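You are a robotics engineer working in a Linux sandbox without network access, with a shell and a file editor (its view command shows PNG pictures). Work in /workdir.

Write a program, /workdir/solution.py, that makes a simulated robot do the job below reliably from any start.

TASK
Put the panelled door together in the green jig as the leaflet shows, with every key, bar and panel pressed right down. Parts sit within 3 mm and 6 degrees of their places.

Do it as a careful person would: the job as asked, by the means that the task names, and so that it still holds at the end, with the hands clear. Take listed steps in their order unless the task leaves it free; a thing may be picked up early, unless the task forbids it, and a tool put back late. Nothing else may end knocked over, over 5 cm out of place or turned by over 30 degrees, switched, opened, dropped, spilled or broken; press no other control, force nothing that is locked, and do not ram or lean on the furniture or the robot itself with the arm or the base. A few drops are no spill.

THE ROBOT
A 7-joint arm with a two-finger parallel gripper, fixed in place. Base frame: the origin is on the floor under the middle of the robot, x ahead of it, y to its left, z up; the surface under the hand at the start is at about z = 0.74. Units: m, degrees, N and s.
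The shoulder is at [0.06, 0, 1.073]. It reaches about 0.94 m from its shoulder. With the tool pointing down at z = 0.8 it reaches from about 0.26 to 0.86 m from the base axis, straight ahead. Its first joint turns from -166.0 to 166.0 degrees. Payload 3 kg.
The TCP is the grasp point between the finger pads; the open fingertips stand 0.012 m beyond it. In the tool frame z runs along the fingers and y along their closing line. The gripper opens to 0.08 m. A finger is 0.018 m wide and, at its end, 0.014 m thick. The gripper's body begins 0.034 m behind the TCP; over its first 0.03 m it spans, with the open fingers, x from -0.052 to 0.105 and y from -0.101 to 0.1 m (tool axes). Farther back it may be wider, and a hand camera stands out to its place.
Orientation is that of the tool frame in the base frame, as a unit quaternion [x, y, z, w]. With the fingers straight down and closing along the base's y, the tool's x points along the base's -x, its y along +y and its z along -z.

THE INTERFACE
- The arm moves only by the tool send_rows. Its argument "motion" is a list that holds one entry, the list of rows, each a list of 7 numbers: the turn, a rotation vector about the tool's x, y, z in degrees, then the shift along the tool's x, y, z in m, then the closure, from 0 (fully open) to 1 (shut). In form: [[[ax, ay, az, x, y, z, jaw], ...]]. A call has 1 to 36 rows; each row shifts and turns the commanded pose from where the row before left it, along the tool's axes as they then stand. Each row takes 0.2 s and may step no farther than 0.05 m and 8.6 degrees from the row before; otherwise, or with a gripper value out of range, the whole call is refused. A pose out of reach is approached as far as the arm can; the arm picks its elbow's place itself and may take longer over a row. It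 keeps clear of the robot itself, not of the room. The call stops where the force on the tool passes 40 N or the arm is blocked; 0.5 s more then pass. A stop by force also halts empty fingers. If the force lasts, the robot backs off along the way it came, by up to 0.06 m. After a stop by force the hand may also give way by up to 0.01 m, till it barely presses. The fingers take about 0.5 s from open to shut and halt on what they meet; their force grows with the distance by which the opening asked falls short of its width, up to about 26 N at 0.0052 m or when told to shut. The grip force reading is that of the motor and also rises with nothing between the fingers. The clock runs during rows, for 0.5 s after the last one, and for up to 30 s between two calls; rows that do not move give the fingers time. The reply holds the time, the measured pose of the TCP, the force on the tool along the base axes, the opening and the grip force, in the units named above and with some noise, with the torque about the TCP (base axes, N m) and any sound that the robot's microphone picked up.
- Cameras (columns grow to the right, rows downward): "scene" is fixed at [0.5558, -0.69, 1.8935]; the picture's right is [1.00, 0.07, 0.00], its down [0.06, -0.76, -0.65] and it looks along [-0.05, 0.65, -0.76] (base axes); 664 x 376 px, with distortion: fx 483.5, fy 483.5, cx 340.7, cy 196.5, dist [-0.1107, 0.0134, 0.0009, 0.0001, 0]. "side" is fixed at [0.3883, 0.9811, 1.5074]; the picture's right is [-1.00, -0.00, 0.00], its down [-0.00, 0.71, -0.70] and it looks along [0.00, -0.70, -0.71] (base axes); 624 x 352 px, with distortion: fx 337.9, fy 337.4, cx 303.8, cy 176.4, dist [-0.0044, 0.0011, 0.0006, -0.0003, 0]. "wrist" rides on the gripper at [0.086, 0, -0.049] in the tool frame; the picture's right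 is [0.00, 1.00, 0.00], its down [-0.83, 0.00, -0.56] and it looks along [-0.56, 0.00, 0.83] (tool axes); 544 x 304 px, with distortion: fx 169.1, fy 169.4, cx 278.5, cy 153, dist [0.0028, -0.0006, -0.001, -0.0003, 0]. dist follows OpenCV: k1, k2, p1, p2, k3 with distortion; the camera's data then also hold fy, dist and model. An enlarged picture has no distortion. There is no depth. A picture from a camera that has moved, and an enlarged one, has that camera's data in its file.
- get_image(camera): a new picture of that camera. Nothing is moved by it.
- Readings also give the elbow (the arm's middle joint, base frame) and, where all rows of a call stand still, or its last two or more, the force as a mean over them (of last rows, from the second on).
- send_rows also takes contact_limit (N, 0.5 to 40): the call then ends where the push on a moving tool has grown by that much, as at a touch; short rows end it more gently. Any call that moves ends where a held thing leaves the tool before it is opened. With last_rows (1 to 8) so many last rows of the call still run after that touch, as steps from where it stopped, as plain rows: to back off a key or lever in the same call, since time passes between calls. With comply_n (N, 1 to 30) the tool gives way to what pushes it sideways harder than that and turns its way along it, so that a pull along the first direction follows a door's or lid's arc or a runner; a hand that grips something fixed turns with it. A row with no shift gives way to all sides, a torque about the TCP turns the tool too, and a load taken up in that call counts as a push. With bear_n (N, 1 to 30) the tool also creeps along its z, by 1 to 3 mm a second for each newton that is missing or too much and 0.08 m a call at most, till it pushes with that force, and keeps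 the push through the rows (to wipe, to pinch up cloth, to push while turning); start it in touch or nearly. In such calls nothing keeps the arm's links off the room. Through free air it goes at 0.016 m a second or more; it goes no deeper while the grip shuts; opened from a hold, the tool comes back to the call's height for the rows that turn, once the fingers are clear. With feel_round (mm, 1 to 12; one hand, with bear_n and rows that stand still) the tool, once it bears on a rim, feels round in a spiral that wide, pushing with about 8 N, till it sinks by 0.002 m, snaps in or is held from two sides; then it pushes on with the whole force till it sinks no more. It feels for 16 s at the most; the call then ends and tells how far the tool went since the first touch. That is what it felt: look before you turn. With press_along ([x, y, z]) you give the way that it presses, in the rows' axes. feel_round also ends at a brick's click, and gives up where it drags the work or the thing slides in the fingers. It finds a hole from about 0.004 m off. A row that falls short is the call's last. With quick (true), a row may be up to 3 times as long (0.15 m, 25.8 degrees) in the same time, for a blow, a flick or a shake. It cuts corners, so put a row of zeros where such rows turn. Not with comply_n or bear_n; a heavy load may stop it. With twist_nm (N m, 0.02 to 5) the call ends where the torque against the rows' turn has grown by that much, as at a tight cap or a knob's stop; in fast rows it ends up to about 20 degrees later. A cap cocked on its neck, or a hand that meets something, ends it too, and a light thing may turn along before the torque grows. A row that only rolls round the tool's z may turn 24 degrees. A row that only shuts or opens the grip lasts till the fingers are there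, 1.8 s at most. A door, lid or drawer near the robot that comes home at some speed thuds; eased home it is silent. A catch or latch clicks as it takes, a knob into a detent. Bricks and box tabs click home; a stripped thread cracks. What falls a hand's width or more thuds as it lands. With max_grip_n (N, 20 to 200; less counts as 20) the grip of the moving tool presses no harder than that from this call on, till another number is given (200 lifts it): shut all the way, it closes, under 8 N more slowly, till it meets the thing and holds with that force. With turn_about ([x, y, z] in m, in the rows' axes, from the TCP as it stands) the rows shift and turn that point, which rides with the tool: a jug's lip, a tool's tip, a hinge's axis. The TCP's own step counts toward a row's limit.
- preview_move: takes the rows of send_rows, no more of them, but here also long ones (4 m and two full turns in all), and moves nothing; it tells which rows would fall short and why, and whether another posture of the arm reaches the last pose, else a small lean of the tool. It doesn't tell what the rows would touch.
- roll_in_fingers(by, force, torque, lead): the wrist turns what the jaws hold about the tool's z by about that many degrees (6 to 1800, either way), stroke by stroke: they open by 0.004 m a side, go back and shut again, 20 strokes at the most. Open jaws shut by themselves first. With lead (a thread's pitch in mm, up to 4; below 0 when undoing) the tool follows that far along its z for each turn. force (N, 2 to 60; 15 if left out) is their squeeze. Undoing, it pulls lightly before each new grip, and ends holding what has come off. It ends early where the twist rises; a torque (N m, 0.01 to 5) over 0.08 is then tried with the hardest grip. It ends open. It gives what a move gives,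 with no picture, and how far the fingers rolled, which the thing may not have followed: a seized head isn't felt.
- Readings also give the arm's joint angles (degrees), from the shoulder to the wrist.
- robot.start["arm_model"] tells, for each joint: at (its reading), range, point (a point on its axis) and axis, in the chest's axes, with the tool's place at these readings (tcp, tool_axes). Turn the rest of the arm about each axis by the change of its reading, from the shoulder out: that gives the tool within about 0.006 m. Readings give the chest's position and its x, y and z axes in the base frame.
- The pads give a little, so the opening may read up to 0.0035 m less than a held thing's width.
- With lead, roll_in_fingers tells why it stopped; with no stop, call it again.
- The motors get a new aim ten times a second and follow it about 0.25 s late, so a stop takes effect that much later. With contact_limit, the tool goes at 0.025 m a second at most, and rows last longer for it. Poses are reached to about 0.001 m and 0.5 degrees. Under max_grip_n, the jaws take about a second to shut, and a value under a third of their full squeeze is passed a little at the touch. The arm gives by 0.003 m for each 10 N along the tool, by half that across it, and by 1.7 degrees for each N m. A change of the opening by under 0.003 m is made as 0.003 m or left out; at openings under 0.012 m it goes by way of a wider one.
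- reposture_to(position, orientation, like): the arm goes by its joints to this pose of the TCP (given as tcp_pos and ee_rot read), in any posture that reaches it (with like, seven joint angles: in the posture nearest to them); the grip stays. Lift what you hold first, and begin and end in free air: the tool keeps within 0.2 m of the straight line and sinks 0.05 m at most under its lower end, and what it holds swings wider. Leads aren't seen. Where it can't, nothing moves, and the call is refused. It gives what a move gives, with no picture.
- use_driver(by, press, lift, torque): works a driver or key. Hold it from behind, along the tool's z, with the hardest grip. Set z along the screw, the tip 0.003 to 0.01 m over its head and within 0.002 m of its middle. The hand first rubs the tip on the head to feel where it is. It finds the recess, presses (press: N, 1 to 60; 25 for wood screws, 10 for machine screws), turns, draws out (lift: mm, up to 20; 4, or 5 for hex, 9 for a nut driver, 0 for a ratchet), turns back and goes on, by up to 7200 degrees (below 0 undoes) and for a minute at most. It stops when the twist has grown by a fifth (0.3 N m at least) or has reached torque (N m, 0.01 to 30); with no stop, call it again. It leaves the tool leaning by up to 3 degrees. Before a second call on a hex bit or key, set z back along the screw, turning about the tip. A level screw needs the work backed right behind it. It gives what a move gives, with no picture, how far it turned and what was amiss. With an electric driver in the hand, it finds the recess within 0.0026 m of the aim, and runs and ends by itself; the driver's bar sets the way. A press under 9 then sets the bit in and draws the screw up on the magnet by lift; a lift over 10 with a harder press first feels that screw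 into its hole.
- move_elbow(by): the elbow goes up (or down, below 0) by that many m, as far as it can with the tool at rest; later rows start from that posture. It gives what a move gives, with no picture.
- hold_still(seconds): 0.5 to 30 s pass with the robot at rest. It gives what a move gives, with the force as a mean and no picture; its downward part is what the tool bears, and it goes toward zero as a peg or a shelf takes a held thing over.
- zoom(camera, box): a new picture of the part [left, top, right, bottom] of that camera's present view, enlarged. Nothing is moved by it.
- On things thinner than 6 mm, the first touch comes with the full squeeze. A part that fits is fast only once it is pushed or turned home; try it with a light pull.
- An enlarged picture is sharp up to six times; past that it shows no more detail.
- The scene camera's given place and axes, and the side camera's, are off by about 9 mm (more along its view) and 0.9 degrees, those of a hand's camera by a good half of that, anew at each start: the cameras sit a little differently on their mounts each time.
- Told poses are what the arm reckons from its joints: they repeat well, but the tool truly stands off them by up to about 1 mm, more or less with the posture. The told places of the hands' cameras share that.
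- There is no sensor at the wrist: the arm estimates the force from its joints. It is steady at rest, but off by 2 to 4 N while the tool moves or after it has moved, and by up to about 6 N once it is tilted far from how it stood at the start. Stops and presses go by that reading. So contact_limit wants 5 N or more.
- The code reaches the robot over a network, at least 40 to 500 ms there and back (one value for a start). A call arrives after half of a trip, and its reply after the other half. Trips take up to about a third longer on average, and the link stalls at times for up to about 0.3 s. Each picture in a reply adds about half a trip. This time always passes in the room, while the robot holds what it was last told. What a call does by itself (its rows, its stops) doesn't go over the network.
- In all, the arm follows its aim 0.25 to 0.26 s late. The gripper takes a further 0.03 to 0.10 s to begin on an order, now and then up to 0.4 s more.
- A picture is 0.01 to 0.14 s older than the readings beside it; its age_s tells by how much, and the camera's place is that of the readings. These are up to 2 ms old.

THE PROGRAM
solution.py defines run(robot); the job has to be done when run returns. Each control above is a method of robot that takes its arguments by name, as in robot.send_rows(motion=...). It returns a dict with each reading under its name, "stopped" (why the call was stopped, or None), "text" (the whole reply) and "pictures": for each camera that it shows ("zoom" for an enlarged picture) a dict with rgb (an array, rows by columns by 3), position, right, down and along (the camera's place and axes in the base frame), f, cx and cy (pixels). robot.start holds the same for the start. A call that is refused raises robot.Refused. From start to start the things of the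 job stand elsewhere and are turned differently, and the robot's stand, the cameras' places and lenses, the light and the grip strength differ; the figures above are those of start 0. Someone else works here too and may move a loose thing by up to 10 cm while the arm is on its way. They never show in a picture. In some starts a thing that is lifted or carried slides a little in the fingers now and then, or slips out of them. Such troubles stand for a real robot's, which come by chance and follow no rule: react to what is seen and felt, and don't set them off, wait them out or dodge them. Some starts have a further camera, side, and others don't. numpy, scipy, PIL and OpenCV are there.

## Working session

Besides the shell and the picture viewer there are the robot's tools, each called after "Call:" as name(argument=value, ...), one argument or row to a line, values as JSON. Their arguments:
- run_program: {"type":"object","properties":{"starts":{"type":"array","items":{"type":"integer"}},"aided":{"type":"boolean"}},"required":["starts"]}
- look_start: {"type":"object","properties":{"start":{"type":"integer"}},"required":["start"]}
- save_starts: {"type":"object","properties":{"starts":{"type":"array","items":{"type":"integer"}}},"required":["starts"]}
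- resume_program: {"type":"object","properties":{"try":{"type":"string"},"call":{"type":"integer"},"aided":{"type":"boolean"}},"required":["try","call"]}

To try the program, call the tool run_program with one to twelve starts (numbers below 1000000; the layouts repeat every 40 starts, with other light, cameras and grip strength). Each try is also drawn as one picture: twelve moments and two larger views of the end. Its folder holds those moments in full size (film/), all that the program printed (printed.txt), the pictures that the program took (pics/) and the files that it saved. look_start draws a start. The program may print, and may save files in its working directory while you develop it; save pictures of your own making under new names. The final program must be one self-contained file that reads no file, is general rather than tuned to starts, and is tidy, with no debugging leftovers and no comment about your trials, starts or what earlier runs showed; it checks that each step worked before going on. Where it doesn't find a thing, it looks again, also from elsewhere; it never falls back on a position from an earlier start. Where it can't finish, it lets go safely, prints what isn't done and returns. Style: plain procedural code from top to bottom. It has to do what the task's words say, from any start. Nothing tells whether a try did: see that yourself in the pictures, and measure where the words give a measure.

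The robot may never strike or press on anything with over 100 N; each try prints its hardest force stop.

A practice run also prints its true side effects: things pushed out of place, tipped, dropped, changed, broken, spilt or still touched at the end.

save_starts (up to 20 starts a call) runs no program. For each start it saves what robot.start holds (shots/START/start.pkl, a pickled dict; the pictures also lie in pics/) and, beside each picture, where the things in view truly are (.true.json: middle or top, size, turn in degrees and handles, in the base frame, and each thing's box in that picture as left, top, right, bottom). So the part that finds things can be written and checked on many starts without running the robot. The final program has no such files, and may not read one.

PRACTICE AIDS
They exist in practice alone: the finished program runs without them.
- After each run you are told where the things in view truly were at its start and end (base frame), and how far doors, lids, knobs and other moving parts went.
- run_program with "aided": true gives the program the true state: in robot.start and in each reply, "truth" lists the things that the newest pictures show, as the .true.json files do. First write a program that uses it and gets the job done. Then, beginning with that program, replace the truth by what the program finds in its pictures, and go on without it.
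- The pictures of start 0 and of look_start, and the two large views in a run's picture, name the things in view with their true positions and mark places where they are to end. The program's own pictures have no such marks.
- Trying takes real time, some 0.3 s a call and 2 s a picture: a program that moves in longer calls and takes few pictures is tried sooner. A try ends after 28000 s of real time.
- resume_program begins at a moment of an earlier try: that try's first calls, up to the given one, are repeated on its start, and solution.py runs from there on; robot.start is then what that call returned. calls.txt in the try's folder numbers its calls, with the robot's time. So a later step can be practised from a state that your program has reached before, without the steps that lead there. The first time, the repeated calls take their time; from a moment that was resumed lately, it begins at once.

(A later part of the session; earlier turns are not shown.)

```bash
cd /workdir && cat src/70_handle.py
```

```text
# ---------------------------------------------------------------- picking up and putting down

def steer(goal, heights, within=0.25):
    """Stops at one height after another over a goal, making up for how the tool stands off, till it is right over it."""
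    bias = np.zeros(4)
    for count, height in enumerate(heights):
        spot = lowered(goal, -height)
        if not move(pose(spot[:3, 3] + bias[:3], bias[3]) @ pose(-spot[:3, 3]) @ spot, 5, 2):
            return False
        error = np.r_[(arm['tool'] - spot)[:2, 3], 0, yaw_of(arm['tool'] @ inv(spot))]
        dbg('steer', error)  #dev
        if count and np.abs(error).max() < within:
            break
        bias -= 0.7 * error
    return True


def feel_down(by, limit, step, up=(0, 0, 1)):
    """Lowers the tool till it has gone so far or meets with so much force; tells whether it met it."""
    T = pose(-by * np.array(up)) @ arm['aim']
    send(rows_between(arm['aim'], T, step), contact_limit=limit)
    arm['aim'] = arm['tool'] if arm['stopped'] else T
    dbg('feel', by, 'short', arm['tool'][2, 3] - T[2, 3], arm['force'], str(arm['stopped'])[:40])  #dev
    return bool(arm['stopped'])


def pick_up(name, T, views, grip, width, play, others):
    """Takes a part by the grip after a last look; tells whether it is in the hand."""
    up = approach(T @ grip)
    fingertips = min(apply(S, model['corners'][0])[:, 2].min() for model, S in fingers_at(T @ grip, width))
    rise = corners_of(name, T)[:, 2].max() - fingertips + 8 if name in ('key', 'oak panel', 'walnut panel') else 19
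    jaws(width + 30)
    if not travel(raised(pose(rise * up) @ T @ grip)):
        return False
    view = take('wrist', box_of(name, T, 8), 5)
    T, _ = fit(views + [view], name, T, (1, 1, 1, 2, 2, 2), bodies_of(others))
    agreed = agreement([view], name, T, bodies_of(others))
    if agreed < 0.35:
        T = search([view], name, T, (3, 3, 0, 0, 0, 0), bodies_of(others), view['eye'])
        T, agreed = fit([view], name, T, (1, 1, 1, 1, 1, 1), bodies_of(others))
    dbg('last look', T[:3, 3], lean_of(T), agreed); dbg_draw(view, [(name, T)])  #dev
    if agreed < 0.25:
        return False
    flat = np.abs(box_of(name, levelled(name, T)) - box_of(name, T)).max() < 1
    T = levelled(name, T) if flat else T
    arm['jaw'] = 1 - (width + play) / 80
    if not steer(pose((rise - 4) * up) @ T @ grip, (3, 0)):
        return False
    feel_down(rise - 4, 8, 3, up)
    if arm['tool'][2, 3] < (T @ grip)[2, 3] + 6.5:
        jaws(0)
    dbg('grip', arm['opening'], untwist(inv(T @ grip) @ arm['tool']), arm['force'])  #dev
    if arm['jaw'] < 1 or not -3.5 < arm['opening'] - width < max(1.5, play - 8):
        let_go(width + play)
        world['wary'] += 6
        return False
    world['wary'] = 0
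    held = inv(arm['tool']) @ T
    arm['load'] = (name, levelled(name, pose((0, (inv(grip) - held)[1, 3], 0)) @ held, axis=1))
    arm['width'] = width
    if flat and upright(T) and abs(T[2, 3] - MAT_HEIGHT) < 3:
        world['spots'].append(T[:3, 3])
    return True


def let_go(opening):
    if arm['load']:
        unload()
    jaws(opening)
    move(pose(15 * approach(arm['aim'])) @ arm['aim'], 5)


def look_at_load(points=(), others=()):
    """Finds out how the held part sits in the fingers now; gives the view, or None if the part isn't seen there."""
    if not arm['load']:
        return None
    name, held = arm['load']
    view = take('wrist', np.vstack([box_of(name, arm['tool'] @ held, 9), *points]), 5)
    T, tool, others = view['tool'] @ held, view['tool'], bodies_of(others)
    fits = []
    for spread, sigma in (((0, 0, 0, 0, 0, 0), (0.5, 0.5, 0.4, 0.5, 0.7, 0.7)), ((0, 0, 9, 0, 12, 0), (0.5, 0.5, 5, 0.5, 5, 0.7)),
                          ((7, 0, 9, 0, 12, 0), (5, 1, 5, 1, 5, 1))):
        fits.append(fit([view], name, search([view], name, T, spread, others, tool), sigma, others, tool, T))
    # One view tells little about distance, so a freer fit has to be clearly better.
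    found, agreed = fits[np.argmax([agreed for _, agreed in fits] - np.array([0, 0.12, 0.33]))]
    dbg('load', np.array([f[1] for f in fits]), untwist(inv(tool) @ found @ inv(held))); dbg_draw(view, [(name, found)])  #dev
    if agreed < 0.2:
        return None
    arm['load'] = (name, inv(tool) @ found)
    return view


def put_down(S):
    """Sets the held part down in a pose, by feel."""
    goal = S @ inv(arm['load'][1])
    if travel(raised(goal)) and arm['load']:
        look_at_load()
        name, held = arm['load']
        goal = lowered(goal, corners_of(name, goal @ held)[:, 2].min() - corners_of(name, S)[:, 2].min())
        if not feel_down(arm['aim'][2, 3] - goal[2, 3] - 5, 8, 5):
            feel_down(6.5, 6, 1.2)
        let_go(arm['width'] + 14)


def touch(spot, headings, spread):
    """Feels down with the fingertips, so far apart, towards a spot; gives the tool's pose at that spot, or None."""
    top = next((hand(spot + (0, 0, 12), h) for h in headings if can_stand(hand(spot + (0, 0, 12), h), spread, [])), None)
    if top is None or not travel(raised(top, 6)):
        return None
    jaws(spread)
    if arm['opening'] > spread + 2:
        let_go(min(arm['opening'] + 10, 80))
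        return None
    if not feel_down(arm['tool'][2, 3] - top[2, 3] - 3, 7, 2):
        feel_down(9, 6, 0.7)
    dbg('touch', arm['tool'][2, 3] - top[2, 3])  #dev
    return top


def slide(name, T, way):
    """Slides a part along the table with the fingertips on its top; tells whether they got to it."""
    spot = np.r_[centre_of(name, T)[:2], corners_of(name, T)[:, 2].max()]
    top = touch(spot, across(T), 80 * (world['models'][name]['high'][0] > 60))
    if top is not None:
        send(still(2) + rows_between(arm['aim'], pose(way) @ arm['aim'], 3), bear_n=6)
        dbg('slid', way, arm['tool'][:3, 3] - top[:3, 3], arm['force'], arm['stopped'])  #dev
        arm['aim'] = arm['tool']
        move(raised(arm['aim'], 6), 10)
    return top is not None


def roll(path):
    """Feels for a bar's upper edge at the start of a path and follows the path from there."""
    jaws(40)
    if travel(raised(path[0])) and steer(path[0], (8, 5, 3)):
        feel_down(6, 5, 0.7)
        if abs(arm['tool'][2, 3] - path[0][2, 3]) < 2.5:
            send([row for start, end in zip(path, path[1:]) for row in rows_between(start, end, 2)])
            arm['aim'] = arm['tool']
        dbg('rolled', arm['tool'][:3, 3] - path[-1][:3, 3], arm['stopped'])  #dev
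    move(raised(arm['aim']), 10)


def put_aside(others):
    """Frees the hand: the held part goes to a free spot, or else straight down."""
    name, held = arm['load']
    for S in resting_places(name, levelled(name, arm['tool'] @ held), others):
        if can_stand(S @ inv(held), arm['width'] + 14, others):
            put_down(S)
            break
    if arm['load']:
        feel_down(120, 7, 2.5)
        let_go(arm['width'] + 8)


# ---------------------------------------------------------------- putting in

def roomiest(name, seat):
    """The pose near a seat that leaves a part the most room to its neighbours as they really sit."""
    if name in ('stile', 'rail'):
        return seat
    points = world['models'][name]['points']
    points = points[points[:, 2] < 6] + (0, 0, 2.5)
    points = points[np.min([distance(m, apply(inv(S) @ seat, points)) for m, S in bodies_of(world['placed'].values())], 0) < 2]

    def squeeze(x):
        moved = apply(seat @ pose((x[0], x[1], 0), x[2]), points)
        gaps = np.min([distance(m, apply(inv(S), moved)) for m, S in bodies_of(world['placed'].values())], 0)
        return np.r_[np.exp(-gaps), 0.3 * x]

    x = least_squares(squeeze, np.zeros(3), bounds=(-1, 1)).x
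    dbg('roomiest', x)  #dev
    return seat @ pose((x[0], x[1], 0), x[2])


def line_up(name, seat):
    """Looks at the held part and the door under it; gives the poses of the part and its seat as seen from here, or None."""
    target = world['jig'] @ seat
    view = look_at_load(box_of(name, target, 15), placed_parts())
    if view is None:
        return None
    T = view['tool'] @ arm['load'][1]
    load = bodies_of([(name, T)])
    C = best_motion([view], placed_parts(), target, (4, 4, 0, 0, 0, 0), load, 1.5)
    door = [(part, C @ S) for part, S in placed_parts()]
    C = correction([view], door, target, (0.3, 0.3, 0.2, 0.03, 0.03, 0.06), load, reaches=(4, 3, 2)) @ C
    dbg('door', untwist(inv(target) @ C @ target)); dbg_draw(view, [(name, T)] + [(n, C @ S) for n, S in placed_parts()])  #dev
    return T, C @ target


def nudge(name, seat):
    """Shifts a bar that rests in the mouths of its notches, till neither end is seen to lie on an edge."""
    for _ in range(4):
        seen = line_up(name, seat)
        if seen is None:
            return
        T, target = seen
        dbg('first nudge', apply(inv(target) @ T, (world['models'][name]['high'][0], 0, 0)), apply(inv(target) @ T, (-world['models'][name]['high'][0], 0, 0)), arm['force'])  #dev
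        if np.abs(box_of(name, T) - box_of(name, target))[:, :2].max() < 0.85:
            return
        error = untwist(inv(target) @ T) * (1, 1, 0, 0, 0, 1)
        move(target @ twist(-1.3 * error) @ inv(target) @ arm['aim'], 0.7, 3)


def rub(height, force, sway=0.0):
    """Bears on a part that sticks and works it in growing circles, with some degrees of sway for each mm, down to a height."""
    angles = np.radians(np.arange(0, 361, 45))
    circle = np.pad(np.c_[sway * np.sin(2 * angles), np.cos(angles) / 1000, np.sin(angles) / 1000], ((1, 1), (0, 0)))
    for size in (1.2, 1.8, 2.4):
        if arm['tool'][2, 3] > height:
            send([[0, 0, a, x, y, 0, arm['jaw']] for a, x, y in size * np.diff(circle, axis=0)], bear_n=force)
            dbg('rub', size, force, arm['tool'][:3, 3] - arm['aim'][:3, 3], 'over', arm['tool'][2, 3] - height, arm['force'], arm['stopped'])  #dev
            arm['aim'] = arm['tool']


def lower_in(name, seat, goal):
    """Takes the tool from just over a seat down towards its goal."""
    kit = KIT[name]
    # A rail starts a little outward, so that it slides down between the mitres.
    outward = pose(-1.3 * (goal @ arm['load'][1])[:3, 1] * (name == 'rail'))
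    if not steer(lowered(outward @ goal, -kit['entry']), (4.5, 3, 2, 3, 2)):
        return
    if name == 'rail' and not feel_down(arm['tool'][2, 3] - goal[2, 3] - 12.5, 8, 1.5):
        steer(goal, (12, 11.5, 11))
    if 'bar' in name:
        feel_down(arm['tool'][2, 3] - goal[2, 3] - 11, 8, 1.5)
        nudge(name, seat)
    lowest = goal[2, 3] + kit['short']
    if arm['load']:
        feel_down(arm['tool'][2, 3] - lowest, 10, 1.5)
    dbg('first', arm['tool'][2, 3] - goal[2, 3])  #dev
    if arm['load']:
        rub(lowest + 3, 8)
    dbg('left', arm['tool'][2, 3] - goal[2, 3], untwist(inv(goal) @ arm['tool']))  #dev


def entered(name, T, S):
    """Whether a part is far enough in its seat to be pressed home.

    For a bar, lying on its notches will do: it grips at once, and would lift the frame if it were drawn out."""
    off = box_of(name, T) - box_of(name, S)
    dbg('off', np.abs(off).max(0))  #dev
    sunk = KIT[name]['entry'] - off[:, 2]
    return np.abs(off[::2, :2]).max() < 3 and (sunk.max() > -2.5 if 'bar' in name else sunk.min() > 4.5)


def put_in(name, seat):
    """Lowers the held part into its seat and lets go of it there; tells whether it went in."""
    kit = KIT[name]
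    for _ in range(3):
        roomy = roomiest(name, seat)
        target = world['jig'] @ roomy
        if not arm['load'] or not travel(raised(target @ inv(arm['load'][1]))) or not look_at_load():
            return False
        if not move(lowered(target @ inv(arm['load'][1]), -kit['entry'] - 6), 5, 2):
            return False
        seen = line_up(name, roomy)
        if seen is None:
            return False
        _, target = seen
        lower_in(name, roomy, target @ inv(arm['load'][1]))
        view = look_at_load(box_of(name, target, 5), placed_parts())
        if not arm['load']:
            return False
        if entered(name, (view or arm)['tool'] @ arm['load'][1], target):
            # The fingers open over the frame; within a panel's cell they would wedge and lift it.
            for _ in range(3 * ('panel' in name)):
                over = arm['tool'][2, 3] - world['jig'][2, 3] - 33.5
                if over < -0.8:
                    move(lowered(arm['aim'], over), 2, 1)
            let_go(kit['width'] + 12)
            return True
        move(lowered(arm['aim'], -kit['entry'] - 4), 4)
        check_door()
    return False


def press_at(spot, headings, spread, push, slack):
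    """Works the fingertips, so far apart, down to within some slack of a spot; gives how high over it they stay."""
    top = touch(spot, headings, spread)
    if top is None:
        return np.inf
    spot = top[:3, 3]
    # The force grows in stages, so that a tight part slides in rather than snaps.
    for force in range(8, push + 1, 7):
        if push > 8:
            send(still(3), bear_n=force)
        dbg('bear', force, arm['tool'][2, 3] - spot[2], arm['force'], arm['stopped'])  #dev
        rub(spot[2] + slack, force, spread / 40)
    proud = arm['tool'][2, 3] - spot[2]
    if push > 8:
        send(still(3), bear_n=4)
    arm['aim'] = arm['tool']
    move(raised(top, 10), 10)
    dbg('press', proud)  #dev
    return proud


def press(name, seat):
    """Presses a part down in its seat; tells whether it sits right down."""
    T, kit = world['jig'] @ seat, KIT[name]
    if 'bar' in name:
        spread, headings = 80, across(T)
    else:
        spread, headings = 0, np.r_[yaw_of(arm['aim'] @ turn((0, 180, 0))), bearing_of(T[:3, 3]) + np.array([0, 90, -90, 180])]
    # Heights by touch differ a little from those by sight, alike for all parts.
    usual = np.median(world['touches']) if world['touches'] else 0.4
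    end, _, top = world['models'][name]['high']
    proud = press_at(apply(T, (0, 0, top + usual)), headings, spread, kit['push'], 1.2)
    if not -3.5 < proud < 2:
        return False
    world['touches'].append(usual + proud)
    # A tight bar can roll the frame up instead of going home, so it is pressed again with one fingertip holding the frame flat.
    holds = (end - 26, 26 - end) if 'bar' in name else ()
    return all([press_at(apply(T, (x, 0, top + usual + proud)), headings, spread, kit['push'] + 7, 0.3) < 0.8 for x in holds])


def check_door():
    """Looks at the door and notes where the jig, which may slide, and the parts in it stand now.

    Gives the steps whose stile, rail or bar doesn't look as it should."""
    J = world['jig']
    view = view_of(J[:3, 3], box_of('jig', J, 8), itertools.product((230, 270), yaw_of(J) + np.array([90, -90]), (8, 18)))
    if view is None:
        return []
    load = bodies_of([(arm['load'][0], view['tool'] @ arm['load'][1])] if arm['load'] else [])
    for spread in ((5, 5, 0, 0, 0, 1.5), (30, 30, 0, 0, 0, 8)):
        T = search([view], 'jig', J, spread, bodies_of(placed_parts()[1:]) + load, step=1.5)
        parts = bodies_of((name, T @ seat) for name, seat in world['placed'].values())
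        T, agreed = fit([view], 'jig', T, (3, 3, 0.01, 0.001, 0.001, 1), parts + load, reaches=(3, 2))
        dbg('jig', agreed, untwist(inv(J) @ T)[[0, 1, 5]])  #dev
        if agreed > (0.4 if load else 0.6):
            world['jig'] = T
            break
    doubtful = []
    seen = []  #dev
    for step, (name, seat) in world['placed'].items():
        others = bodies_of((n, world['jig'] @ S) for n, S in [('jig', np.eye(4)), *world['placed'].values()] if S is not seat)
        drawn = pose(STEPS[step][1], 45 * round(yaw_of(seat) / 45))
        T, agreed = fit([view], name, world['jig'] @ drawn, (0.5, 0.5, 0.01, 0.01, 0.01, 0.5), others + load, reaches=(3, 2))
        world['placed'][step] = (name, inv(world['jig']) @ T if agreed > 0.3 else drawn)
        if KIT[name]['tint'] == MAPLE and agreed < 0.45:
            doubtful.append(step)
        seen.append(agreed)  #dev
    dbg('parts', np.array(seen), doubtful); dbg_draw(view, placed_parts())  #dev
    return doubtful
```

```bash
cd /workdir && cat src/30_arm.py src/50_jig.py; cat dev/ed.py; cat build.sh; grep -n CLEAR_HEIGHT src/*.py
```

```text
# ---------------------------------------------------------------- the arm

def note(reply):
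    """Keeps the readings of a reply."""
    T = np.eye(4)
    T[:3, :3] = Rotation.from_quat(reply['ee_rot']).as_matrix()
    T[:3, 3] = np.array(reply['tcp_pos']) * 1000
    arm.update(tool=T, joints=np.array(reply['joint angles']), opening=reply['opening'] * 1000,
               force=np.array(reply['contact_force']), stopped=reply['stopped'])
    arm['text'] = reply['text']  #dev
    if arm['load'] and arm['opening'] < arm['width'] - 5:
        dbg('LOST', arm['load'][0], (inv(world['jig']) @ arm['tool'] @ arm['load'][1])[:3, 3])  #dev
        unload()


def unload():
    """Notes where the held part has left the fingers."""
    arm['left'], arm['load'] = arm['tool'] @ arm['load'][1], None


def hand(at, yaw, tilt=0.0):
    """The tool pointing down, with its camera looking along yaw; a tilt makes it look more steeply."""
    return pose(at, yaw) @ turn((0, 180 + tilt, 0))


def forward(joints):
    """The tool's pose and its Jacobian (per radian) at these joint angles."""
    model = arm['model']
    turns = Rotation.from_rotvec(model['axis'] * (joints - model['at'])[:, None], degrees=True).as_matrix()
    R, t, axes, points = np.eye(3), model['chest'], [], []
    for Q, axis, point in zip(turns, model['axis'], model['point']):
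        axes.append(R @ axis)
        points.append(R @ point + t)
        R, t = R @ Q, t + R @ (point - Q @ point)
    T = np.eye(4)
    T[:3, :3], T[:3, 3] = R @ model['tool_axes'], R @ model['tcp'] + t
    return T, np.hstack([np.cross(axes, T[:3, 3] - points), axes]).T


def solve_joints(T, joints, fixed):
    """Joint angles near these, with one of them kept fixed, that give a tool pose; None if there are none."""
    free, scale = np.arange(7) != fixed, np.array([1, 1, 1, 300, 300, 300])
    for _ in range(25):
        now, jacobian = forward(joints)
        error = scale * np.r_[T[:3, 3] - now[:3, 3], Rotation.from_matrix(T[:3, :3] @ now[:3, :3].T).as_rotvec()]
        if np.linalg.norm(error) < 0.3:
            return joints
        J = jacobian[:, free] * scale[:, None]
        step = np.degrees(np.linalg.solve(J.T @ J + 30 * np.eye(6), J.T @ error))
        joints[free] += step * min(1, 25 / np.abs(step).max())
    return None


def posture(T):
    """Joint angles that reach a tool pose, or None. The elbow is upright; only for near poses may the forearm roll."""
    bearing, (low, high) = bearing_of(T[:3, 3]), arm['model']['range'].T
    roll = bearing - np.degrees(np.arctan2(-T[0, 1], T[1, 1]))
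    seeds = [((0, 15, 0, 115, 0, 55, 0), 2)]
    if np.linalg.norm(T[:2, 3] - 200 * T[:2, 2] - arm['model']['shoulder']) < 350:
        seeds += [((-0.15 * a, 20, 0.25 * a, 155, a, -14, -0.9 * a), 4) for a in (145, -145, 155, -155, 125, -125)]
    for seed, fixed in seeds:
        joints = np.array(seed, float)
        joints[0] += bearing
        joints[6] = (joints[6] + roll + 225) % 360 - 225
        joints = solve_joints(T, joints, fixed)
        if joints is not None and (joints > low + 4).all() and (joints < high - 4).all() and joints[3] > 33:
            return joints
    return None


def bearing_of(point):
    """The heading from the shoulder to a point."""
    return np.degrees(np.arctan2(*(point[:2] - arm['model']['shoulder'])[::-1]))


def rows_between(start, end, step):
    """Rows that take the tool along a straight line."""
    move = untwist(inv(start) @ end)
    count = int(max(1, np.ceil(np.linalg.norm(move[:3]) / step), np.ceil(np.linalg.norm(move[3:]) / 6)))
    return [[*(move[3:] / count), *(turn(-move[3:] * k / count)[:3, :3] @ move[:3] / count / 1000), arm['jaw']]
            for k in range(count)]


def send(rows, **options):
    for first in range(0, len(rows), 36):
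        motion = [[[float(v) for v in row] for row in rows[first:first + 36]]]
        note(arm['robot'].send_rows(motion=motion, **options))
        if arm['stopped']:
            break


def still(count):
    return [[0, 0, 0, 0, 0, 0, arm['jaw']]] * count


def move(T, step=25.0, rest=0):
    """Takes the tool straight to a pose and rests for some rows; tells whether it got there."""
    send(rows_between(arm['aim'], T, step) + still(rest))
    arrived = not arm['stopped'] and np.linalg.norm(arm['tool'][:3, 3] - T[:3, 3]) < 3
    arm['aim'] = T if arrived else arm['tool']
    return arrived


def jaws(opening):
    arm['jaw'] = 1 - opening / 80
    send(still(1))


def swing(T, joints, splits=2):
    """Takes the arm by its joints to a pose, in shorter swings if need be; tells whether it got there."""
    try:
        note(arm['robot'].reposture_to(position=(T[:3, 3] / 1000).tolist(), like=joints.tolist(),
                                       orientation=Rotation.from_matrix(T[:3, :3]).as_quat().tolist()))
    except arm['robot'].Refused:
        halfway = (arm['joints'] + joints) / 2
        return splits > 0 and swing(forward(halfway)[0], halfway, splits - 1) and swing(T, joints, splits - 1)
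    arrived = not arm['stopped'] and np.linalg.norm(arm['tool'][:3, 3] - T[:3, 3]) < 3
    arm['aim'] = T if arrived else arm['tool']
    return arrived


def wake(robot):
    start = robot.start
    model = start['arm_model']
    arm.update(robot=robot, jaw=0.0, load=None, width=0.0, offset=np.zeros(3), model={
        'at': np.array(model['at']), 'range': np.array(model['range']), 'axis': unit(np.array(model['axis'])),
        'point': np.array(model['point']) * 1000, 'tcp': np.array(model['tcp']) * 1000,
        'tool_axes': np.array(model['tool_axes']).T, 'chest': np.array(start['chest position']) * 1000})
    arm['model']['shoulder'] = (arm['model']['chest'] + arm['model']['point'][0])[:2]
    note(start)
    arm['aim'] = arm['tool']
    arm['mount'] = arm['told mount'] = inv(arm['tool']) @ told_pose(start['pictures']['wrist'])


# ---------------------------------------------------------------- the jig and the hand camera

def best_matches(plan, pattern, yaws):
    """For each point of a plan view, how well a pattern matches at the best of the yaws, and that yaw."""
    best, at = np.full(plan.shape, -9, np.float32), np.zeros(plan.shape)
    for yaw in yaws:
        spin = cv2.getRotationMatrix2D((len(pattern) // 2,) * 2, -float(yaw), 1)
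        score = cv2.filter2D(plan, -1, cv2.warpAffine(pattern, spin, pattern.shape), borderType=cv2.BORDER_REPLICATE)
        at[score > best] = yaw
        best = np.maximum(best, score)
    return best, at


def green_plate(view, middle, half):
    """The likeliest pose of the jig in a view, from its colour, and how well it matches."""
    ground = grid(pose((*middle, JIG_HEIGHT)), half, 5)
    pixels = project(view, ground)
    r, g, b = np.log(sample(cv2.blur(view['image'], (3, 3)), pixels) + 8).transpose(2, 0, 1)
    green = np.clip(np.minimum(g - r + 0.45 * (g - b) - 0.03, g - b - 0.08) / 0.1, 0, 1) * in_picture(view, pixels)
    local, model = grid(np.eye(4), 230, 5), world['models']['jig']
    bare = inside(model, local - (0, 0, 1)) & ~inside(model, local + (0, 0, 1))
    pattern = (2 * bare - 1.0 * inside(model, local - (0, 0, 1), 20)) / bare.sum()
    score, yaws = best_matches(green, pattern.astype(np.float32), range(0, 180, 2))
    J = pose(ground.reshape(-1, 3)[score.argmax()], yaws.flat[score.argmax()])
    return J @ pose(yaw=180 * (J[:2, 1] @ J[:2, 3] < 0)), score.max()


def sighting(view, T):
    """The jig as one view has it: the tool's pose, the jig's pose in the camera, and the weight of that."""
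    model = world['models']['jig']
    points, gain, _, weight = edge_equations(view, model, T, outline(view, model, T, [], 2.5), 2)
    A = jacobian_in(T, points, gain)
    spread = np.linalg.inv(A.T @ (A * weight[:, None])) + np.diag([0.2] * 3 + [0.03] * 3) ** 2
    return view['tool'], inv(view['eye']) @ T, np.linalg.cholesky(np.linalg.inv(spread)).T


def mount_misfit(x, J, sightings):
    J, mount = J @ twist(x[6:]), arm['told mount'] @ twist(x[:6])
    errors = [weight @ untwist(inv(tool @ mount @ seen) @ J) for tool, seen, weight in sightings]
    return np.hstack(errors + [x[:3] / 8, x[3:6], J[:2, 2] / 0.001])


def calibrate(views, J):
    """Finds the hand camera's true mount and the jig's pose from several views of the jig; None if they disagree."""
    turns = np.vstack([np.c_[np.eye(3), v['reading'][:3, :3]] for v in views] + [0.3 * np.eye(3, 6)])
    shifts = np.hstack([(v['told'] - v['reading'])[:3, 3] for v in views] + [np.zeros(3)])
    arm['offset'], place = np.split(np.linalg.lstsq(turns, shifts, rcond=None)[0], 2)
    arm['told mount'] = arm['mount'] = pose(place)
    arm['mount'][:3, :3] = Rotation.from_matrix([(inv(v['reading']) @ v['told'])[:3, :3] for v in views]).mean().as_matrix()
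    for doubt in (24, 8, 3, 0):
        sightings = []
        for view in views:
            mount_view(view)
            T = search([view], 'jig', J, doubt * np.array([1, 1, 0.7, 0, 0, 0.12]), step=1.5 + doubt / 10)
            T, agreed = fit([view], 'jig', T, (3, 3, 3, 0.3, 0.3, 1), reaches=(6, 4, 3, 2) if doubt > 3 else (3, 2))
            if agreed > 0.5:
                sightings.append(sighting(view, T))
        if len(sightings) < 3:
            return None
        best = least_squares(mount_misfit, np.zeros(12), args=(J, sightings), loss='soft_l1', f_scale=2)
        J, arm['mount'] = J @ twist(best.x[6:]), arm['told mount'] @ twist(best.x[:6])
    for view in views:
        mount_view(view)
    return J if len(sightings) > 3 and np.mean(best.fun ** 2) < 4 else None


def box_of(name, T, margin=0.0):
    """The corners of a box round a body."""
    model = world['models'][name]
    return apply(T, list(itertools.product(*zip(model['low'] - margin, model['high'] + margin))))


def set_jig(J):
    """Takes a pose for the jig, and keeps the room behind it free till the leaflet is found."""
    world.update(jig=J, table=J, leaflet=J @ pose((0, 155, TABLE_HEIGHT - JIG_HEIGHT)) @ turn((60, 0, 0)))


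def find_jig():
    """Finds the jig and the leaflet, and calibrates the hand camera on the jig; tells whether that worked."""
    cameras = [camera for camera in ('scene', 'side') if camera in arm['robot'].start['pictures']]
    for attempt in range(4):
        J, match = green_plate(take(cameras[attempt % len(cameras)]), (400, 0), 800)
        if match < 0.45:
            aside = hand((350, 300 * (-1) ** attempt, 1100), 0)
            swing(aside, posture(aside))
            continue
        set_jig(J)
        heading = yaw_of(J) + 90
        wide = view_of(J[:3, 3], None, itertools.product((390, 430, 350), (heading, bearing_of(J[:3, 3])), (8, 0, 18)))
        J, match = green_plate(wide, J[:2, 3], 300) if wide else (J, 0)
        if match < 0.45:
            continue
        set_jig(J)
        stands = ((-110, 0, (6, 16)), (110, 0, (6, 16)), (0, 0, (3, 13)), (0, 0, (32, 24, 16)), (0, 90, (24, 14, 4)),
                  (0, -70, (24, 14, 4)), (0, 170, (9, 18, 0)))
        views = [view_of(apply(J, (along, 0, 0)), box_of('jig', J, 15),
                         itertools.product((270, 300, 330), [heading + turned + 7 * attempt], slants))
                 for along, turned, slants in stands]
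        views = [view for view in views if view]
        J = calibrate(views, J) if len(views) > 3 else None
        if J is not None:
            set_jig(J)
            mount_view(wide)
            foot = J @ pose((0, 200, TABLE_HEIGHT - JIG_HEIGHT))
            T = foot @ turn((60, 0, 0))
            for spread in ((170, 70, 0, 0, 0, 14), (25, 6, 0, 0, 0, 2)):
                T = search([wide], 'leaflet', T, spread, frame=foot, step=3)
            T, agreed = fit([wide] + views, 'leaflet', T, (9, 9, 1, 1, 0.2, 3), frame=foot, reaches=(8, 6, 4, 3))
            dbg('leaflet', (inv(J) @ T)[:3, 3], agreed, 'J', J[:3, 3], 'X', untwist(inv(arm['told mount']) @ arm['mount']))  #dev
            if agreed > 0.2:
                world['leaflet'] = T
            return True
    return False
def sub(f,a,b,n=1):
    s=open(f).read(); assert s.count(a)==n,(f,a,s.count(a)); open(f,'w').write(s.replace(a,b))
def between(f,a,b,new):
    s=open(f).read(); i=s.index(a); j=s.index(b,i) if b else len(s); open(f,'w').write(s[:i]+new+s[j:])
#!/bin/bash
cd /workdir
if [ "$1" = final ]; then cat src/*.py | grep -v '#dev$' > solution.py; else cat src/*.py $1 dev/tail_dbg.py > solution.py; fi
python -c "import ast;ast.parse(open('solution.py').read())"; wc -l solution.py
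src/00_head.py:16:CLEAR_HEIGHT = 792                                     # over everything that lies on the table
src/45_travel.py:24:    return pose((0, 0, max(0.0, CLEAR_HEIGHT + extra - lowest))) @ T
src/45_travel.py:32:            if points[:, 2].min() < CLEAR_HEIGHT - 6 or not in_free_space(points, 6):
```

```bash
cd /workdir && cat dev/lib.py && cat dev/tail_dbg.py && cat dev/t_surv2.py && cat dev/tail_drop.py && cat dev/show2.py
```

```text
import glob,pickle,sys,time,json
for f in sorted(glob.glob('/workdir/src/*.py')): exec(compile(open(f).read(),f,'exec'))
sys.path.insert(0,'/workdir/dev'); from mont import mont
np.set_printoptions(suppress=True,linewidth=200,precision=2)
world['models']=kit_models()
def draw(v,bodies,sc=1.5,flip=True,text=None):
    im=cv2.resize(np.ascontiguousarray(v['image'].clip(0,255).astype(np.uint8)[...,::-1]),None,fx=sc,fy=sc,interpolation=cv2.INTER_CUBIC)
    B=[(world['models'][n] if isinstance(n,str) else n,T) for n,T in bodies]
    for k,(m,T) in enumerate(B):
        uv=edges_of(v,m,T,B[:k]+B[k+1:])[1]
        for u in ((uv+.5)*sc-.5): cv2.circle(im,(int(round(u[0]*16)),int(round(u[1]*16))),8,(255,0,255),-1,cv2.LINE_AA,4)
    im=np.ascontiguousarray(im[::-1,::-1]) if flip else im
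    if text: cv2.putText(im,text,(4,14),0,0.45,(0,255,255),1)
    return im
def survey_views(s):
    st=pickle.load(open(f'/workdir/shots/{s}/start.pkl','rb')); note(st)
    arm['told mount']=arm['mount']=inv(arm['tool'])@told_pose(st['pictures']['wrist']); arm['offset']=np.zeros(3)
    J,L=pickle.load(open(f'/workdir/runs/009_start{s}/log.pkl','rb')); V=[]
    for v in L:
        w=dict(image=v['rgb'].astype(np.float32),f=v['f'],centre=v['c'],told=v['told'],eye=v['told'],fingers=[],tag=v['tag'],reading=v['tool'],opening=v['opening'])
        if v['tag']!='scene': mount_view(w)
        V.append(w)
    return V
S12=[0,1,6,11,12,15,17,18,21,26,31,35]
def truth(s):
    out={}
    for c in ('scene','side','wrist'):
        for t in json.load(open(f'/workdir/shots/{s}/pics/000_{c}.true.json'))['things']: out[(t['name'],tuple(t['centre']))]=t
    return list(out.values())
NAME={'short mitred rail':'rail','long middle bar':'middle bar','butterfly key':'key','oak panel':'oak panel','long mitred stile':'stile','short cross bar':'cross bar','walnut panel':'walnut panel'}
def views32():
    P=pickle.load(open('/workdir/runs/008_start32/pics.pkl','rb')); X,B,E=pickle.load(open('/workdir/dev/ba3.pkl','rb'))[:3]
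    V=[dict(image=p['rgb'].astype(np.float32),f=p['f'],centre=np.array([p['cx'],p['cy']])-.5,eye=told_pose(p)@twist(e)@X['X'],fingers=[],tag=p['tag']) for p,e in zip(P,E)]
    N={'cross':'cross bar','middle':'middle bar','panel':'oak panel'}
    return V,[(N.get(n,n),T) for n,T in B]
def dbg(*a): pass
dbg_view=dbg_draw=dbg_snap=dbg
class LazyViews(list):
    def __getitem__(s,n):
        v=list.__getitem__(s,n)
        if 'fingers' not in v:
            v['image']=v['image'].astype(np.float32) if 'image' in v else cv2.imread(s.pics[n])[...,::-1].astype(np.float32)
            if 'reading' in v: mount_view(v)
            else: v['fingers']=[]
        return v
def load(run):
    f=sorted(glob.glob(f'/workdir/runs/{run}/dbg.pkl') or glob.glob(f'/workdir/runs/{run}*/dbg.pkl'))[0]
    D=pickle.load(open(f,'rb')); world.update(absent=[],wary=0,misses=0,table=D['world']['jig']); world.update(D['world']); world['placed']=world['placed'] if isinstance(world['placed'],dict) else dict(enumerate(world['placed'])); arm.update(D['arm']); arm['model']['shoulder']=(arm['model']['chest']+arm['model']['point'][0])[:2]
    D['views']=LazyViews(D['views']); D['views'].pics=sorted(glob.glob(f[:-7]+'pics/*_zoom.png'),key=lambda p:int(p.split('/')[-1].split('_')[0]))
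    return D


import pickle, time, traceback, resource
np.set_printoptions(suppress=True, linewidth=200, precision=2)
DBG = {'views': [], 'draws': [], 'log': [], 'file': None, 't0': time.time()}
def dbg(*a):
    line = ' '.join('%.2f' % x if isinstance(x, float) else str(x) for x in a)
    DBG['file'].write('%d|v%d ' % (len(DBG['log']), len(DBG['views']) - 1) + line + '\n'); DBG['file'].flush()
def dbg_view(v):
    v['n'] = len(DBG['views'])
    DBG['views'].append({k: x for k, x in v.items() if k not in ('image', 'fingers')})
def dbg_draw(v, parts):
    DBG['draws'].append((v['n'], [(n, T.copy()) for n, T in parts]))
def dbg_save():
    pickle.dump(dict(views=DBG['views'], snaps=DBG.get('snaps'), draws=DBG['draws'], log=DBG['log'], start=DBG['start'], world={k: x for k, x in world.items() if k != 'models'},
                     arm={k: x for k, x in arm.items() if k != 'robot'}), open('dbg.pkl', 'wb'))
def dbg_snap():
    import copy
    n = DBG.get('base', 0) + sum(not isinstance(o, str) for _, _, o in DBG['log'])
    DBG.setdefault('snaps', {})[n] = copy.deepcopy(({k: x for k, x in world.items() if k != 'models'}, {k: x for k, x in arm.items() if k != 'robot'}))
    dbg('-- call', n); dbg_save()
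def resume(robot, name, n):
    D = pickle.load(open('/workdir/runs/%s/dbg.pkl' % name, 'rb')); DBG['base'] = n
    w, a = D['snaps'][n]; robot.start = DBG['start'] = D['start']
    world.update({'wary': 0, 'misses': 0, 'table': w['jig'], **w}, models=kit_models()); arm.update(a, robot=robot)
class Rec:
    def __init__(s, r): s.r = r; s.start = r.start; s.Refused = r.Refused
    def __getattr__(s, k):
        def f(**a):
            try: o = getattr(s.r, k)(**a)
            except s.r.Refused as e:
                DBG['log'].append((k, a, str(e))); dbg('REFUSED', k, str(e)[:200]); raise
            DBG['log'].append((k, a, {x: y for x, y in o.items() if x != 'pictures'}))
            if o.get('stopped') and 'contact_limit' not in a: dbg('STOP', k, o['stopped'])
            for w in ('thud', 'sound', 'heard'):
                if w in o.get('text', ''): dbg('TEXT', [l for l in o['text'].split('\n') if w in l]); break
            if o.get('truth') and 'jig' in world:
                t = o['truth']; t = t['things'] if isinstance(t, dict) else t
                for x in t:
                    c = apply(inv(world['jig']), np.array(x['centre']) * 1000)
                    if 'mitred' in x['name'] and np.abs(c[:2]).max() < 130 and c[2] < 27 and len(world.get('placed', [])) >= 8:
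                        key = ('S' if 'stile' in x['name'] else 'R') + '-+'[int(c[:2].sum() > 0)]
                        z = (round(x['foot_top_z'][0] * 1000 - 754), round(x['foot_top_z'][1] * 1000 - 772), x['tilt'])
                        if np.abs(np.subtract(DBG.get(key, (0, 0, 0)), z)).max() > (0 if z == (0, 0, 0) else 1): DBG[key] = z; dbg('BAR', key, z, k)
                    if 'bar' in x['name'] and abs(c[0]) < 45 and abs(c[1]) < 8 and c[2] < 27:
                        key = 'M' if abs(c[0]) < 15 else 'XA' if c[0] < 0 else 'XB'
                        z = (round(x['foot_top_z'][0] * 1000 - (754 if key == 'M' else 759)), round(x['foot_top_z'][1] * 1000 - 772))
                        if DBG.get(key) != z: DBG[key] = z; dbg('BAR', key, z, k)
            return o
        return f
main = run
def run(robot):
    DBG['file'] = open('dbg.txt', 'w'); DBG['start'] = robot.start
    try: main(Rec(robot))
    except Exception: dbg(traceback.format_exc()); print(traceback.format_exc()[-600:])
    dbg_save()
    print('real', int(time.time() - DBG['t0']), 's; cpu', int(time.process_time()), 's; MB', resource.getrusage(resource.RUSAGE_SELF).ru_maxrss // 1024, 'calls', len(DBG['log']), 'placed', len(world.get('placed', [])))
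exec(open('/workdir/dev/lib.py').read())
import re,os
for run in sys.argv[1:]:
    D=load(run); txt=open(f'/workdir/runs/{run}/dbg.txt').read(); out=run; seen=set()
    zooms=[o for k,a,o in D['log'] if k=='zoom']
    for m in re.finditer(r'^(\d+)\|v(\d+) rated (\w+)',txt,re.M):
        vn=int(m.group(2))
        if vn in seen: continue
        seen.add(vn)
        if len(seen)>int(os.environ.get('N',3)): break
        n=max(int(x) for x in re.findall(r'-- call (\d+)',txt[:m.start()])); world.update(D['snaps'][n][0]); world['absent']=[]
        kinds=list(KIT)[:3] if m.group(3) in('stile','rail','key') else list(KIT)[3:]
        if m.group(3)=='key': kinds[2:2]=['oak panel','walnut panel']
        v=D['views'][vn]; e=v['eye']; w=e[:3,:3]@unit(np.array([0,-.2,1])); mid=e[:3,3]+w*(754-e[2,3])/w[2]
        t0=time.time(); f=parts_in(v,kinds,mid)
        t=zooms[vn]['truth']; t=t['things'] if isinstance(t,dict) else t
        T=[(NAME[x['name']],np.array(x['centre'])*1000) for x in t if x['name'] in NAME]
        errs=[(nm,min([np.linalg.norm((centre_of(nm,S)-c)[:2]) for k,c in T if k==nm]+[999])) for nm,S in f]
        out+=' | v%d n%d %.0fs '%(vn,len(f),time.time()-t0)+' '.join('%s:%.0f'%(a[:4],b) for a,b in errs if b>8)
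    print(out,flush=True)


real_travel, real_fetch = travel, fetch_and_fit
DROP = {'rng': None, 'step': -1, 'done': set()}
CHANCE = {'stile': 0.15, 'rail': 0.2, 'key': 0.25, 'middle bar': 0.6, 'cross bar': 0.5, 'oak panel': 0.25, 'walnut panel': 0.25}


def fetch_and_fit(step):
    DROP['step'] = step
    return real_fetch(step)


def travel(T):
    if DROP['rng'] is None:
        DROP['rng'] = np.random.default_rng(int(arm['robot'].start['pictures']['wrist']['rgb'].sum()))
    rng = DROP['rng']
    if arm['load'] and DROP['step'] not in DROP['done'] and np.linalg.norm((T - arm['aim'])[:2, 3]) > 100:
        DROP['done'].add(DROP['step'])
        if rng.random() < CHANCE[arm['load'][0]]:
            start, end = raised(arm['aim'], 4), raised(T, 4)
            if posture(end) is not None and move(start, 12):
                a, b = arm['joints'], posture(end)
                share = rng.uniform(0.1, 0.95)
                mid = raised(forward(a + share * (b - a))[0])
                if posture(mid) is not None and free_way([a, posture(mid)]) and swing(mid, posture(mid)):
                    way = (end - mid)[:3, 3] * (1, 1, 0)
                    way = unit(way) * min(np.linalg.norm(way) + 20, rng.uniform(40, 130))
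                    goal = pose(mid[:3, 3] + way, rng.uniform(-15, 15)) @ pose(-mid[:3, 3]) @ mid
                    rows = rows_between(mid, goal, np.linalg.norm(way) / 3 + 0.1)
                    for row in rows:
                        row[6] = 1 - (arm['width'] + 14) / 80
                    load, arm['load'] = arm['load'], None
                    send(rows)
                    arm['aim'], arm['load'] = arm['tool'], load
                    dbg('DROP', load[0], (inv(world['jig']) @ arm['tool'] @ load[1])[:3, 3], np.linalg.norm(way))
                    unload()
                    move(lowered(arm['aim'], -15))
                    return False
    return real_travel(T)
exec(open('/workdir/dev/lib.py').read())
ims=[]; sc=float(sys.argv[3])
for run,ks in eval(sys.argv[1]):
    D=load(run)
    for k in ks:
        v=D['views'][abs(k)]; d=[p for n,p in D['draws'] if n==k]
        ims.append(draw(v,(d[-1] if d else []),sc,flip='tool' in v,text=run[4:]+' '+str(k)))
mont(ims,int(sys.argv[2]),'/tmp/a.png')
```

```bash
cd /workdir && grep -n "=====\|LOST\|DROP\|STOP\|plan\|examine" runs/060_start8/dbg.txt | tail -40 | cut -c1-170
```

```text
866:757|v181 ===== 12 oak panel
868:761|v183 examine oak panel [ 385.33 -529.54  747.34] 0.20 0.86 moved 0.67
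870:761|v183 plan fit [  0.    0.   24.5   0.  180.    0. ] (34, 10)
897:790|v188 ===== 13 walnut panel
899:794|v190 examine walnut panel [ 299.24 -459.27  747.08] 0.22 0.81 moved 1.59
901:794|v190 plan fit [  0.    0.   24.5   0.  180.    0. ] (34, 10)
928:823|v195 ===== 14 walnut panel
930:827|v197 examine walnut panel [ 460.43 -528.59  746.85] 0.28 0.79 moved 0.96
932:827|v197 plan fit [  0.    0.   24.5   0.  180.    0. ] (34, 10)
939:837|v198 DROP walnut panel [-74.29 -37.38  45.13] 96.72
941:842|v200 examine walnut panel [427.13 -15.99 767.8 ] 0.49 0.40 moved 3.86
942:846|v202 examine walnut panel [426.53 -14.79 758.1 ] 13.24 0.24 moved 10.16
954:854|v206 examine walnut panel [ 535.42 -526.95  746.8 ] 0.31 0.80 moved 1.30
956:854|v206 plan fit [  0.    0.   24.5   0.  180.    0. ] (34, 10)
977:876|v211 examine walnut panel [415.69  25.38 759.4 ] 10.98 0.00 moved 18.13
988:882|v214 examine walnut panel [416.03  23.31 758.49] 7.58 0.00 moved 19.11
989:886|v216 examine walnut panel [393.28 -49.98 774.5 ] 14.48 0.81 moved 1.23
991:886|v216 plan fit [  0.     0.    24.5  127.28 127.28  -0.  ] (34, 10)
1050:943|v234 examine walnut panel [ 409.25 -421.31  746.91] 0.28 0.77 moved 1.00
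1052:943|v234 plan fit [  0.    0.   24.5   0.  180.    0. ] (34, 10)
1109:996|v252 examine walnut panel [ 409.24 -421.35  747.04] 0.23 0.78 moved 0.87
1111:996|v252 plan fit [  0.    0.   24.5   0.  180.    0. ] (34, 10)
1167:1048|v270 examine walnut panel [ 409.56 -421.47  747.  ] 0.28 0.79 moved 0.96
1169:1048|v270 plan fit [  0.    0.   24.5   0.  180.    0. ] (34, 10)
1224:1101|v288 examine walnut panel [ 409.45 -421.19  746.63] 0.32 0.70 moved 1.34
1226:1101|v288 plan fit [  0.    0.   24.5   0.  180.    0. ] (34, 10)
1283:1154|v306 examine walnut panel [ 408.81 -421.23  747.01] 0.35 0.78 moved 1.14
1285:1154|v306 plan fit [  0.    0.   24.5   0.  180.    0. ] (34, 10)
1342:1207|v324 examine walnut panel [ 408.91 -421.02  747.21] 0.09 0.81 moved 1.13
1344:1207|v324 plan fit [  0.    0.   24.5   0.  180.    0. ] (34, 10)
1401:1260|v342 examine walnut panel [ 409.26 -420.5   746.85] 0.27 0.74 moved 1.00
1403:1260|v342 plan fit [  0.    0.   24.5   0.  180.    0. ] (34, 10)
1460:1313|v360 examine walnut panel [ 410.34 -420.75  746.85] 0.29 0.78 moved 1.19
1462:1313|v360 plan fit [  0.    0.   24.5   0.  180.    0. ] (34, 10)
1519:1367|v378 examine walnut panel [ 409.37 -420.08  747.09] 0.21 0.80 moved 0.95
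1521:1367|v378 plan fit [  0.    0.   24.5   0.  180.    0. ] (34, 10)
1578:1420|v396 examine walnut panel [ 410.17 -420.22  747.19] 0.16 0.80 moved 1.03
1580:1420|v396 plan fit [  0.    0.   24.5   0.  180.    0. ] (34, 10)
1637:1473|v414 examine walnut panel [ 410.48 -419.98  746.68] 0.28 0.77 moved 1.40
1639:1473|v414 plan fit [  0.    0.   24.5   0.  180.    0. ] (34, 10)
```

```bash
cd /workdir && export OMP_NUM_THREADS=1 && sed -n 936,976p runs/060_start8/dbg.txt | cut -c1-160; python dev/show2.py "[('060_start8',[199,200,203,204])]" 2 0.9
```

```text
833|v198 feel 11.75 short 0.06 [0.1 0.  0.7] None
834|v198 grip 33.00 [-0.06 -0.27 -0.76 -0.23  0.11  0.13] [-0.6 -0.4  0.9]
834|v198 roomiest [-0.04 -0.07 -0.07]
837|v198 DROP walnut panel [-74.29 -37.38  45.13] 96.72
838|v198 -- call 837
842|v200 examine walnut panel [427.13 -15.99 767.8 ] 0.49 0.40 moved 3.86
846|v202 examine walnut panel [426.53 -14.79 758.1 ] 13.24 0.24 moved 10.16
848|v203 rated walnut panel 0.32/0.31
848|v203 rated walnut panel 0.21/0.28
848|v203 rated walnut panel 0.30/0.24
848|v203 rated walnut panel 0.39/0.21
850|v204 rated walnut panel 0.82/1.01
850|v204 rated walnut panel 0.77/0.99
850|v204 rated walnut panel 0.36/0.29
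850|v204 rated walnut panel 0.27/0.22
850|v204 rated walnut panel 0.18/0.22
850|v204 rated walnut panel 0.21/0.21
850|v204 rated walnut panel 0.26/0.20
854|v206 examine walnut panel [ 535.42 -526.95  746.8 ] 0.31 0.80 moved 1.30
854|v206 off [107.82 511.82  11.96]
854|v206 plan fit [  0.    0.   24.5   0.  180.    0. ] (34, 10)
857|v207 last look [ 535.38 -527.08  746.69] 0.31 0.74
858|v207 steer [-0.13  0.1   0.    0.24]
859|v207 steer [-0.23 -0.    0.   -0.44]
860|v207 feel 11.77 short 0.61 [ 1.7 -0.5  1.5] None
861|v207 grip 33.00 [-0.07 -0.16 -0.31  0.   -0.11  0.33] [ 1.7 -0.3  1.5]
861|v207 roomiest [-0.04 -0.07 -0.07]
865|v208 load [0.36 0.93 0.94] [-0.28  0.07 -1.56  0.44 -0.15 -1.06]
866|v208 feel 41.06 short -0.25 [ 0.6 -1.   0.6] None
867|v208 feel 6.50 short 1.65 [-0.2 -0.2  1.9] stopped in row 6: the force on the tool 
872|v209 rated walnut panel 0.49/0.77
872|v209 rated walnut panel 0.28/0.63
872|v209 rated walnut panel 0.60/0.53
872|v209 rated walnut panel 0.48/0.42
872|v209 rated walnut panel 0.30/0.39
872|v209 rated walnut panel 0.23/0.38
872|v209 rated walnut panel 0.18/0.37
872|v209 rated walnut panel 0.25/0.36
872|v209 rated walnut panel 0.41/0.36
872|v209 rated walnut panel 0.20/0.35
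872|v209 -- call 871
```

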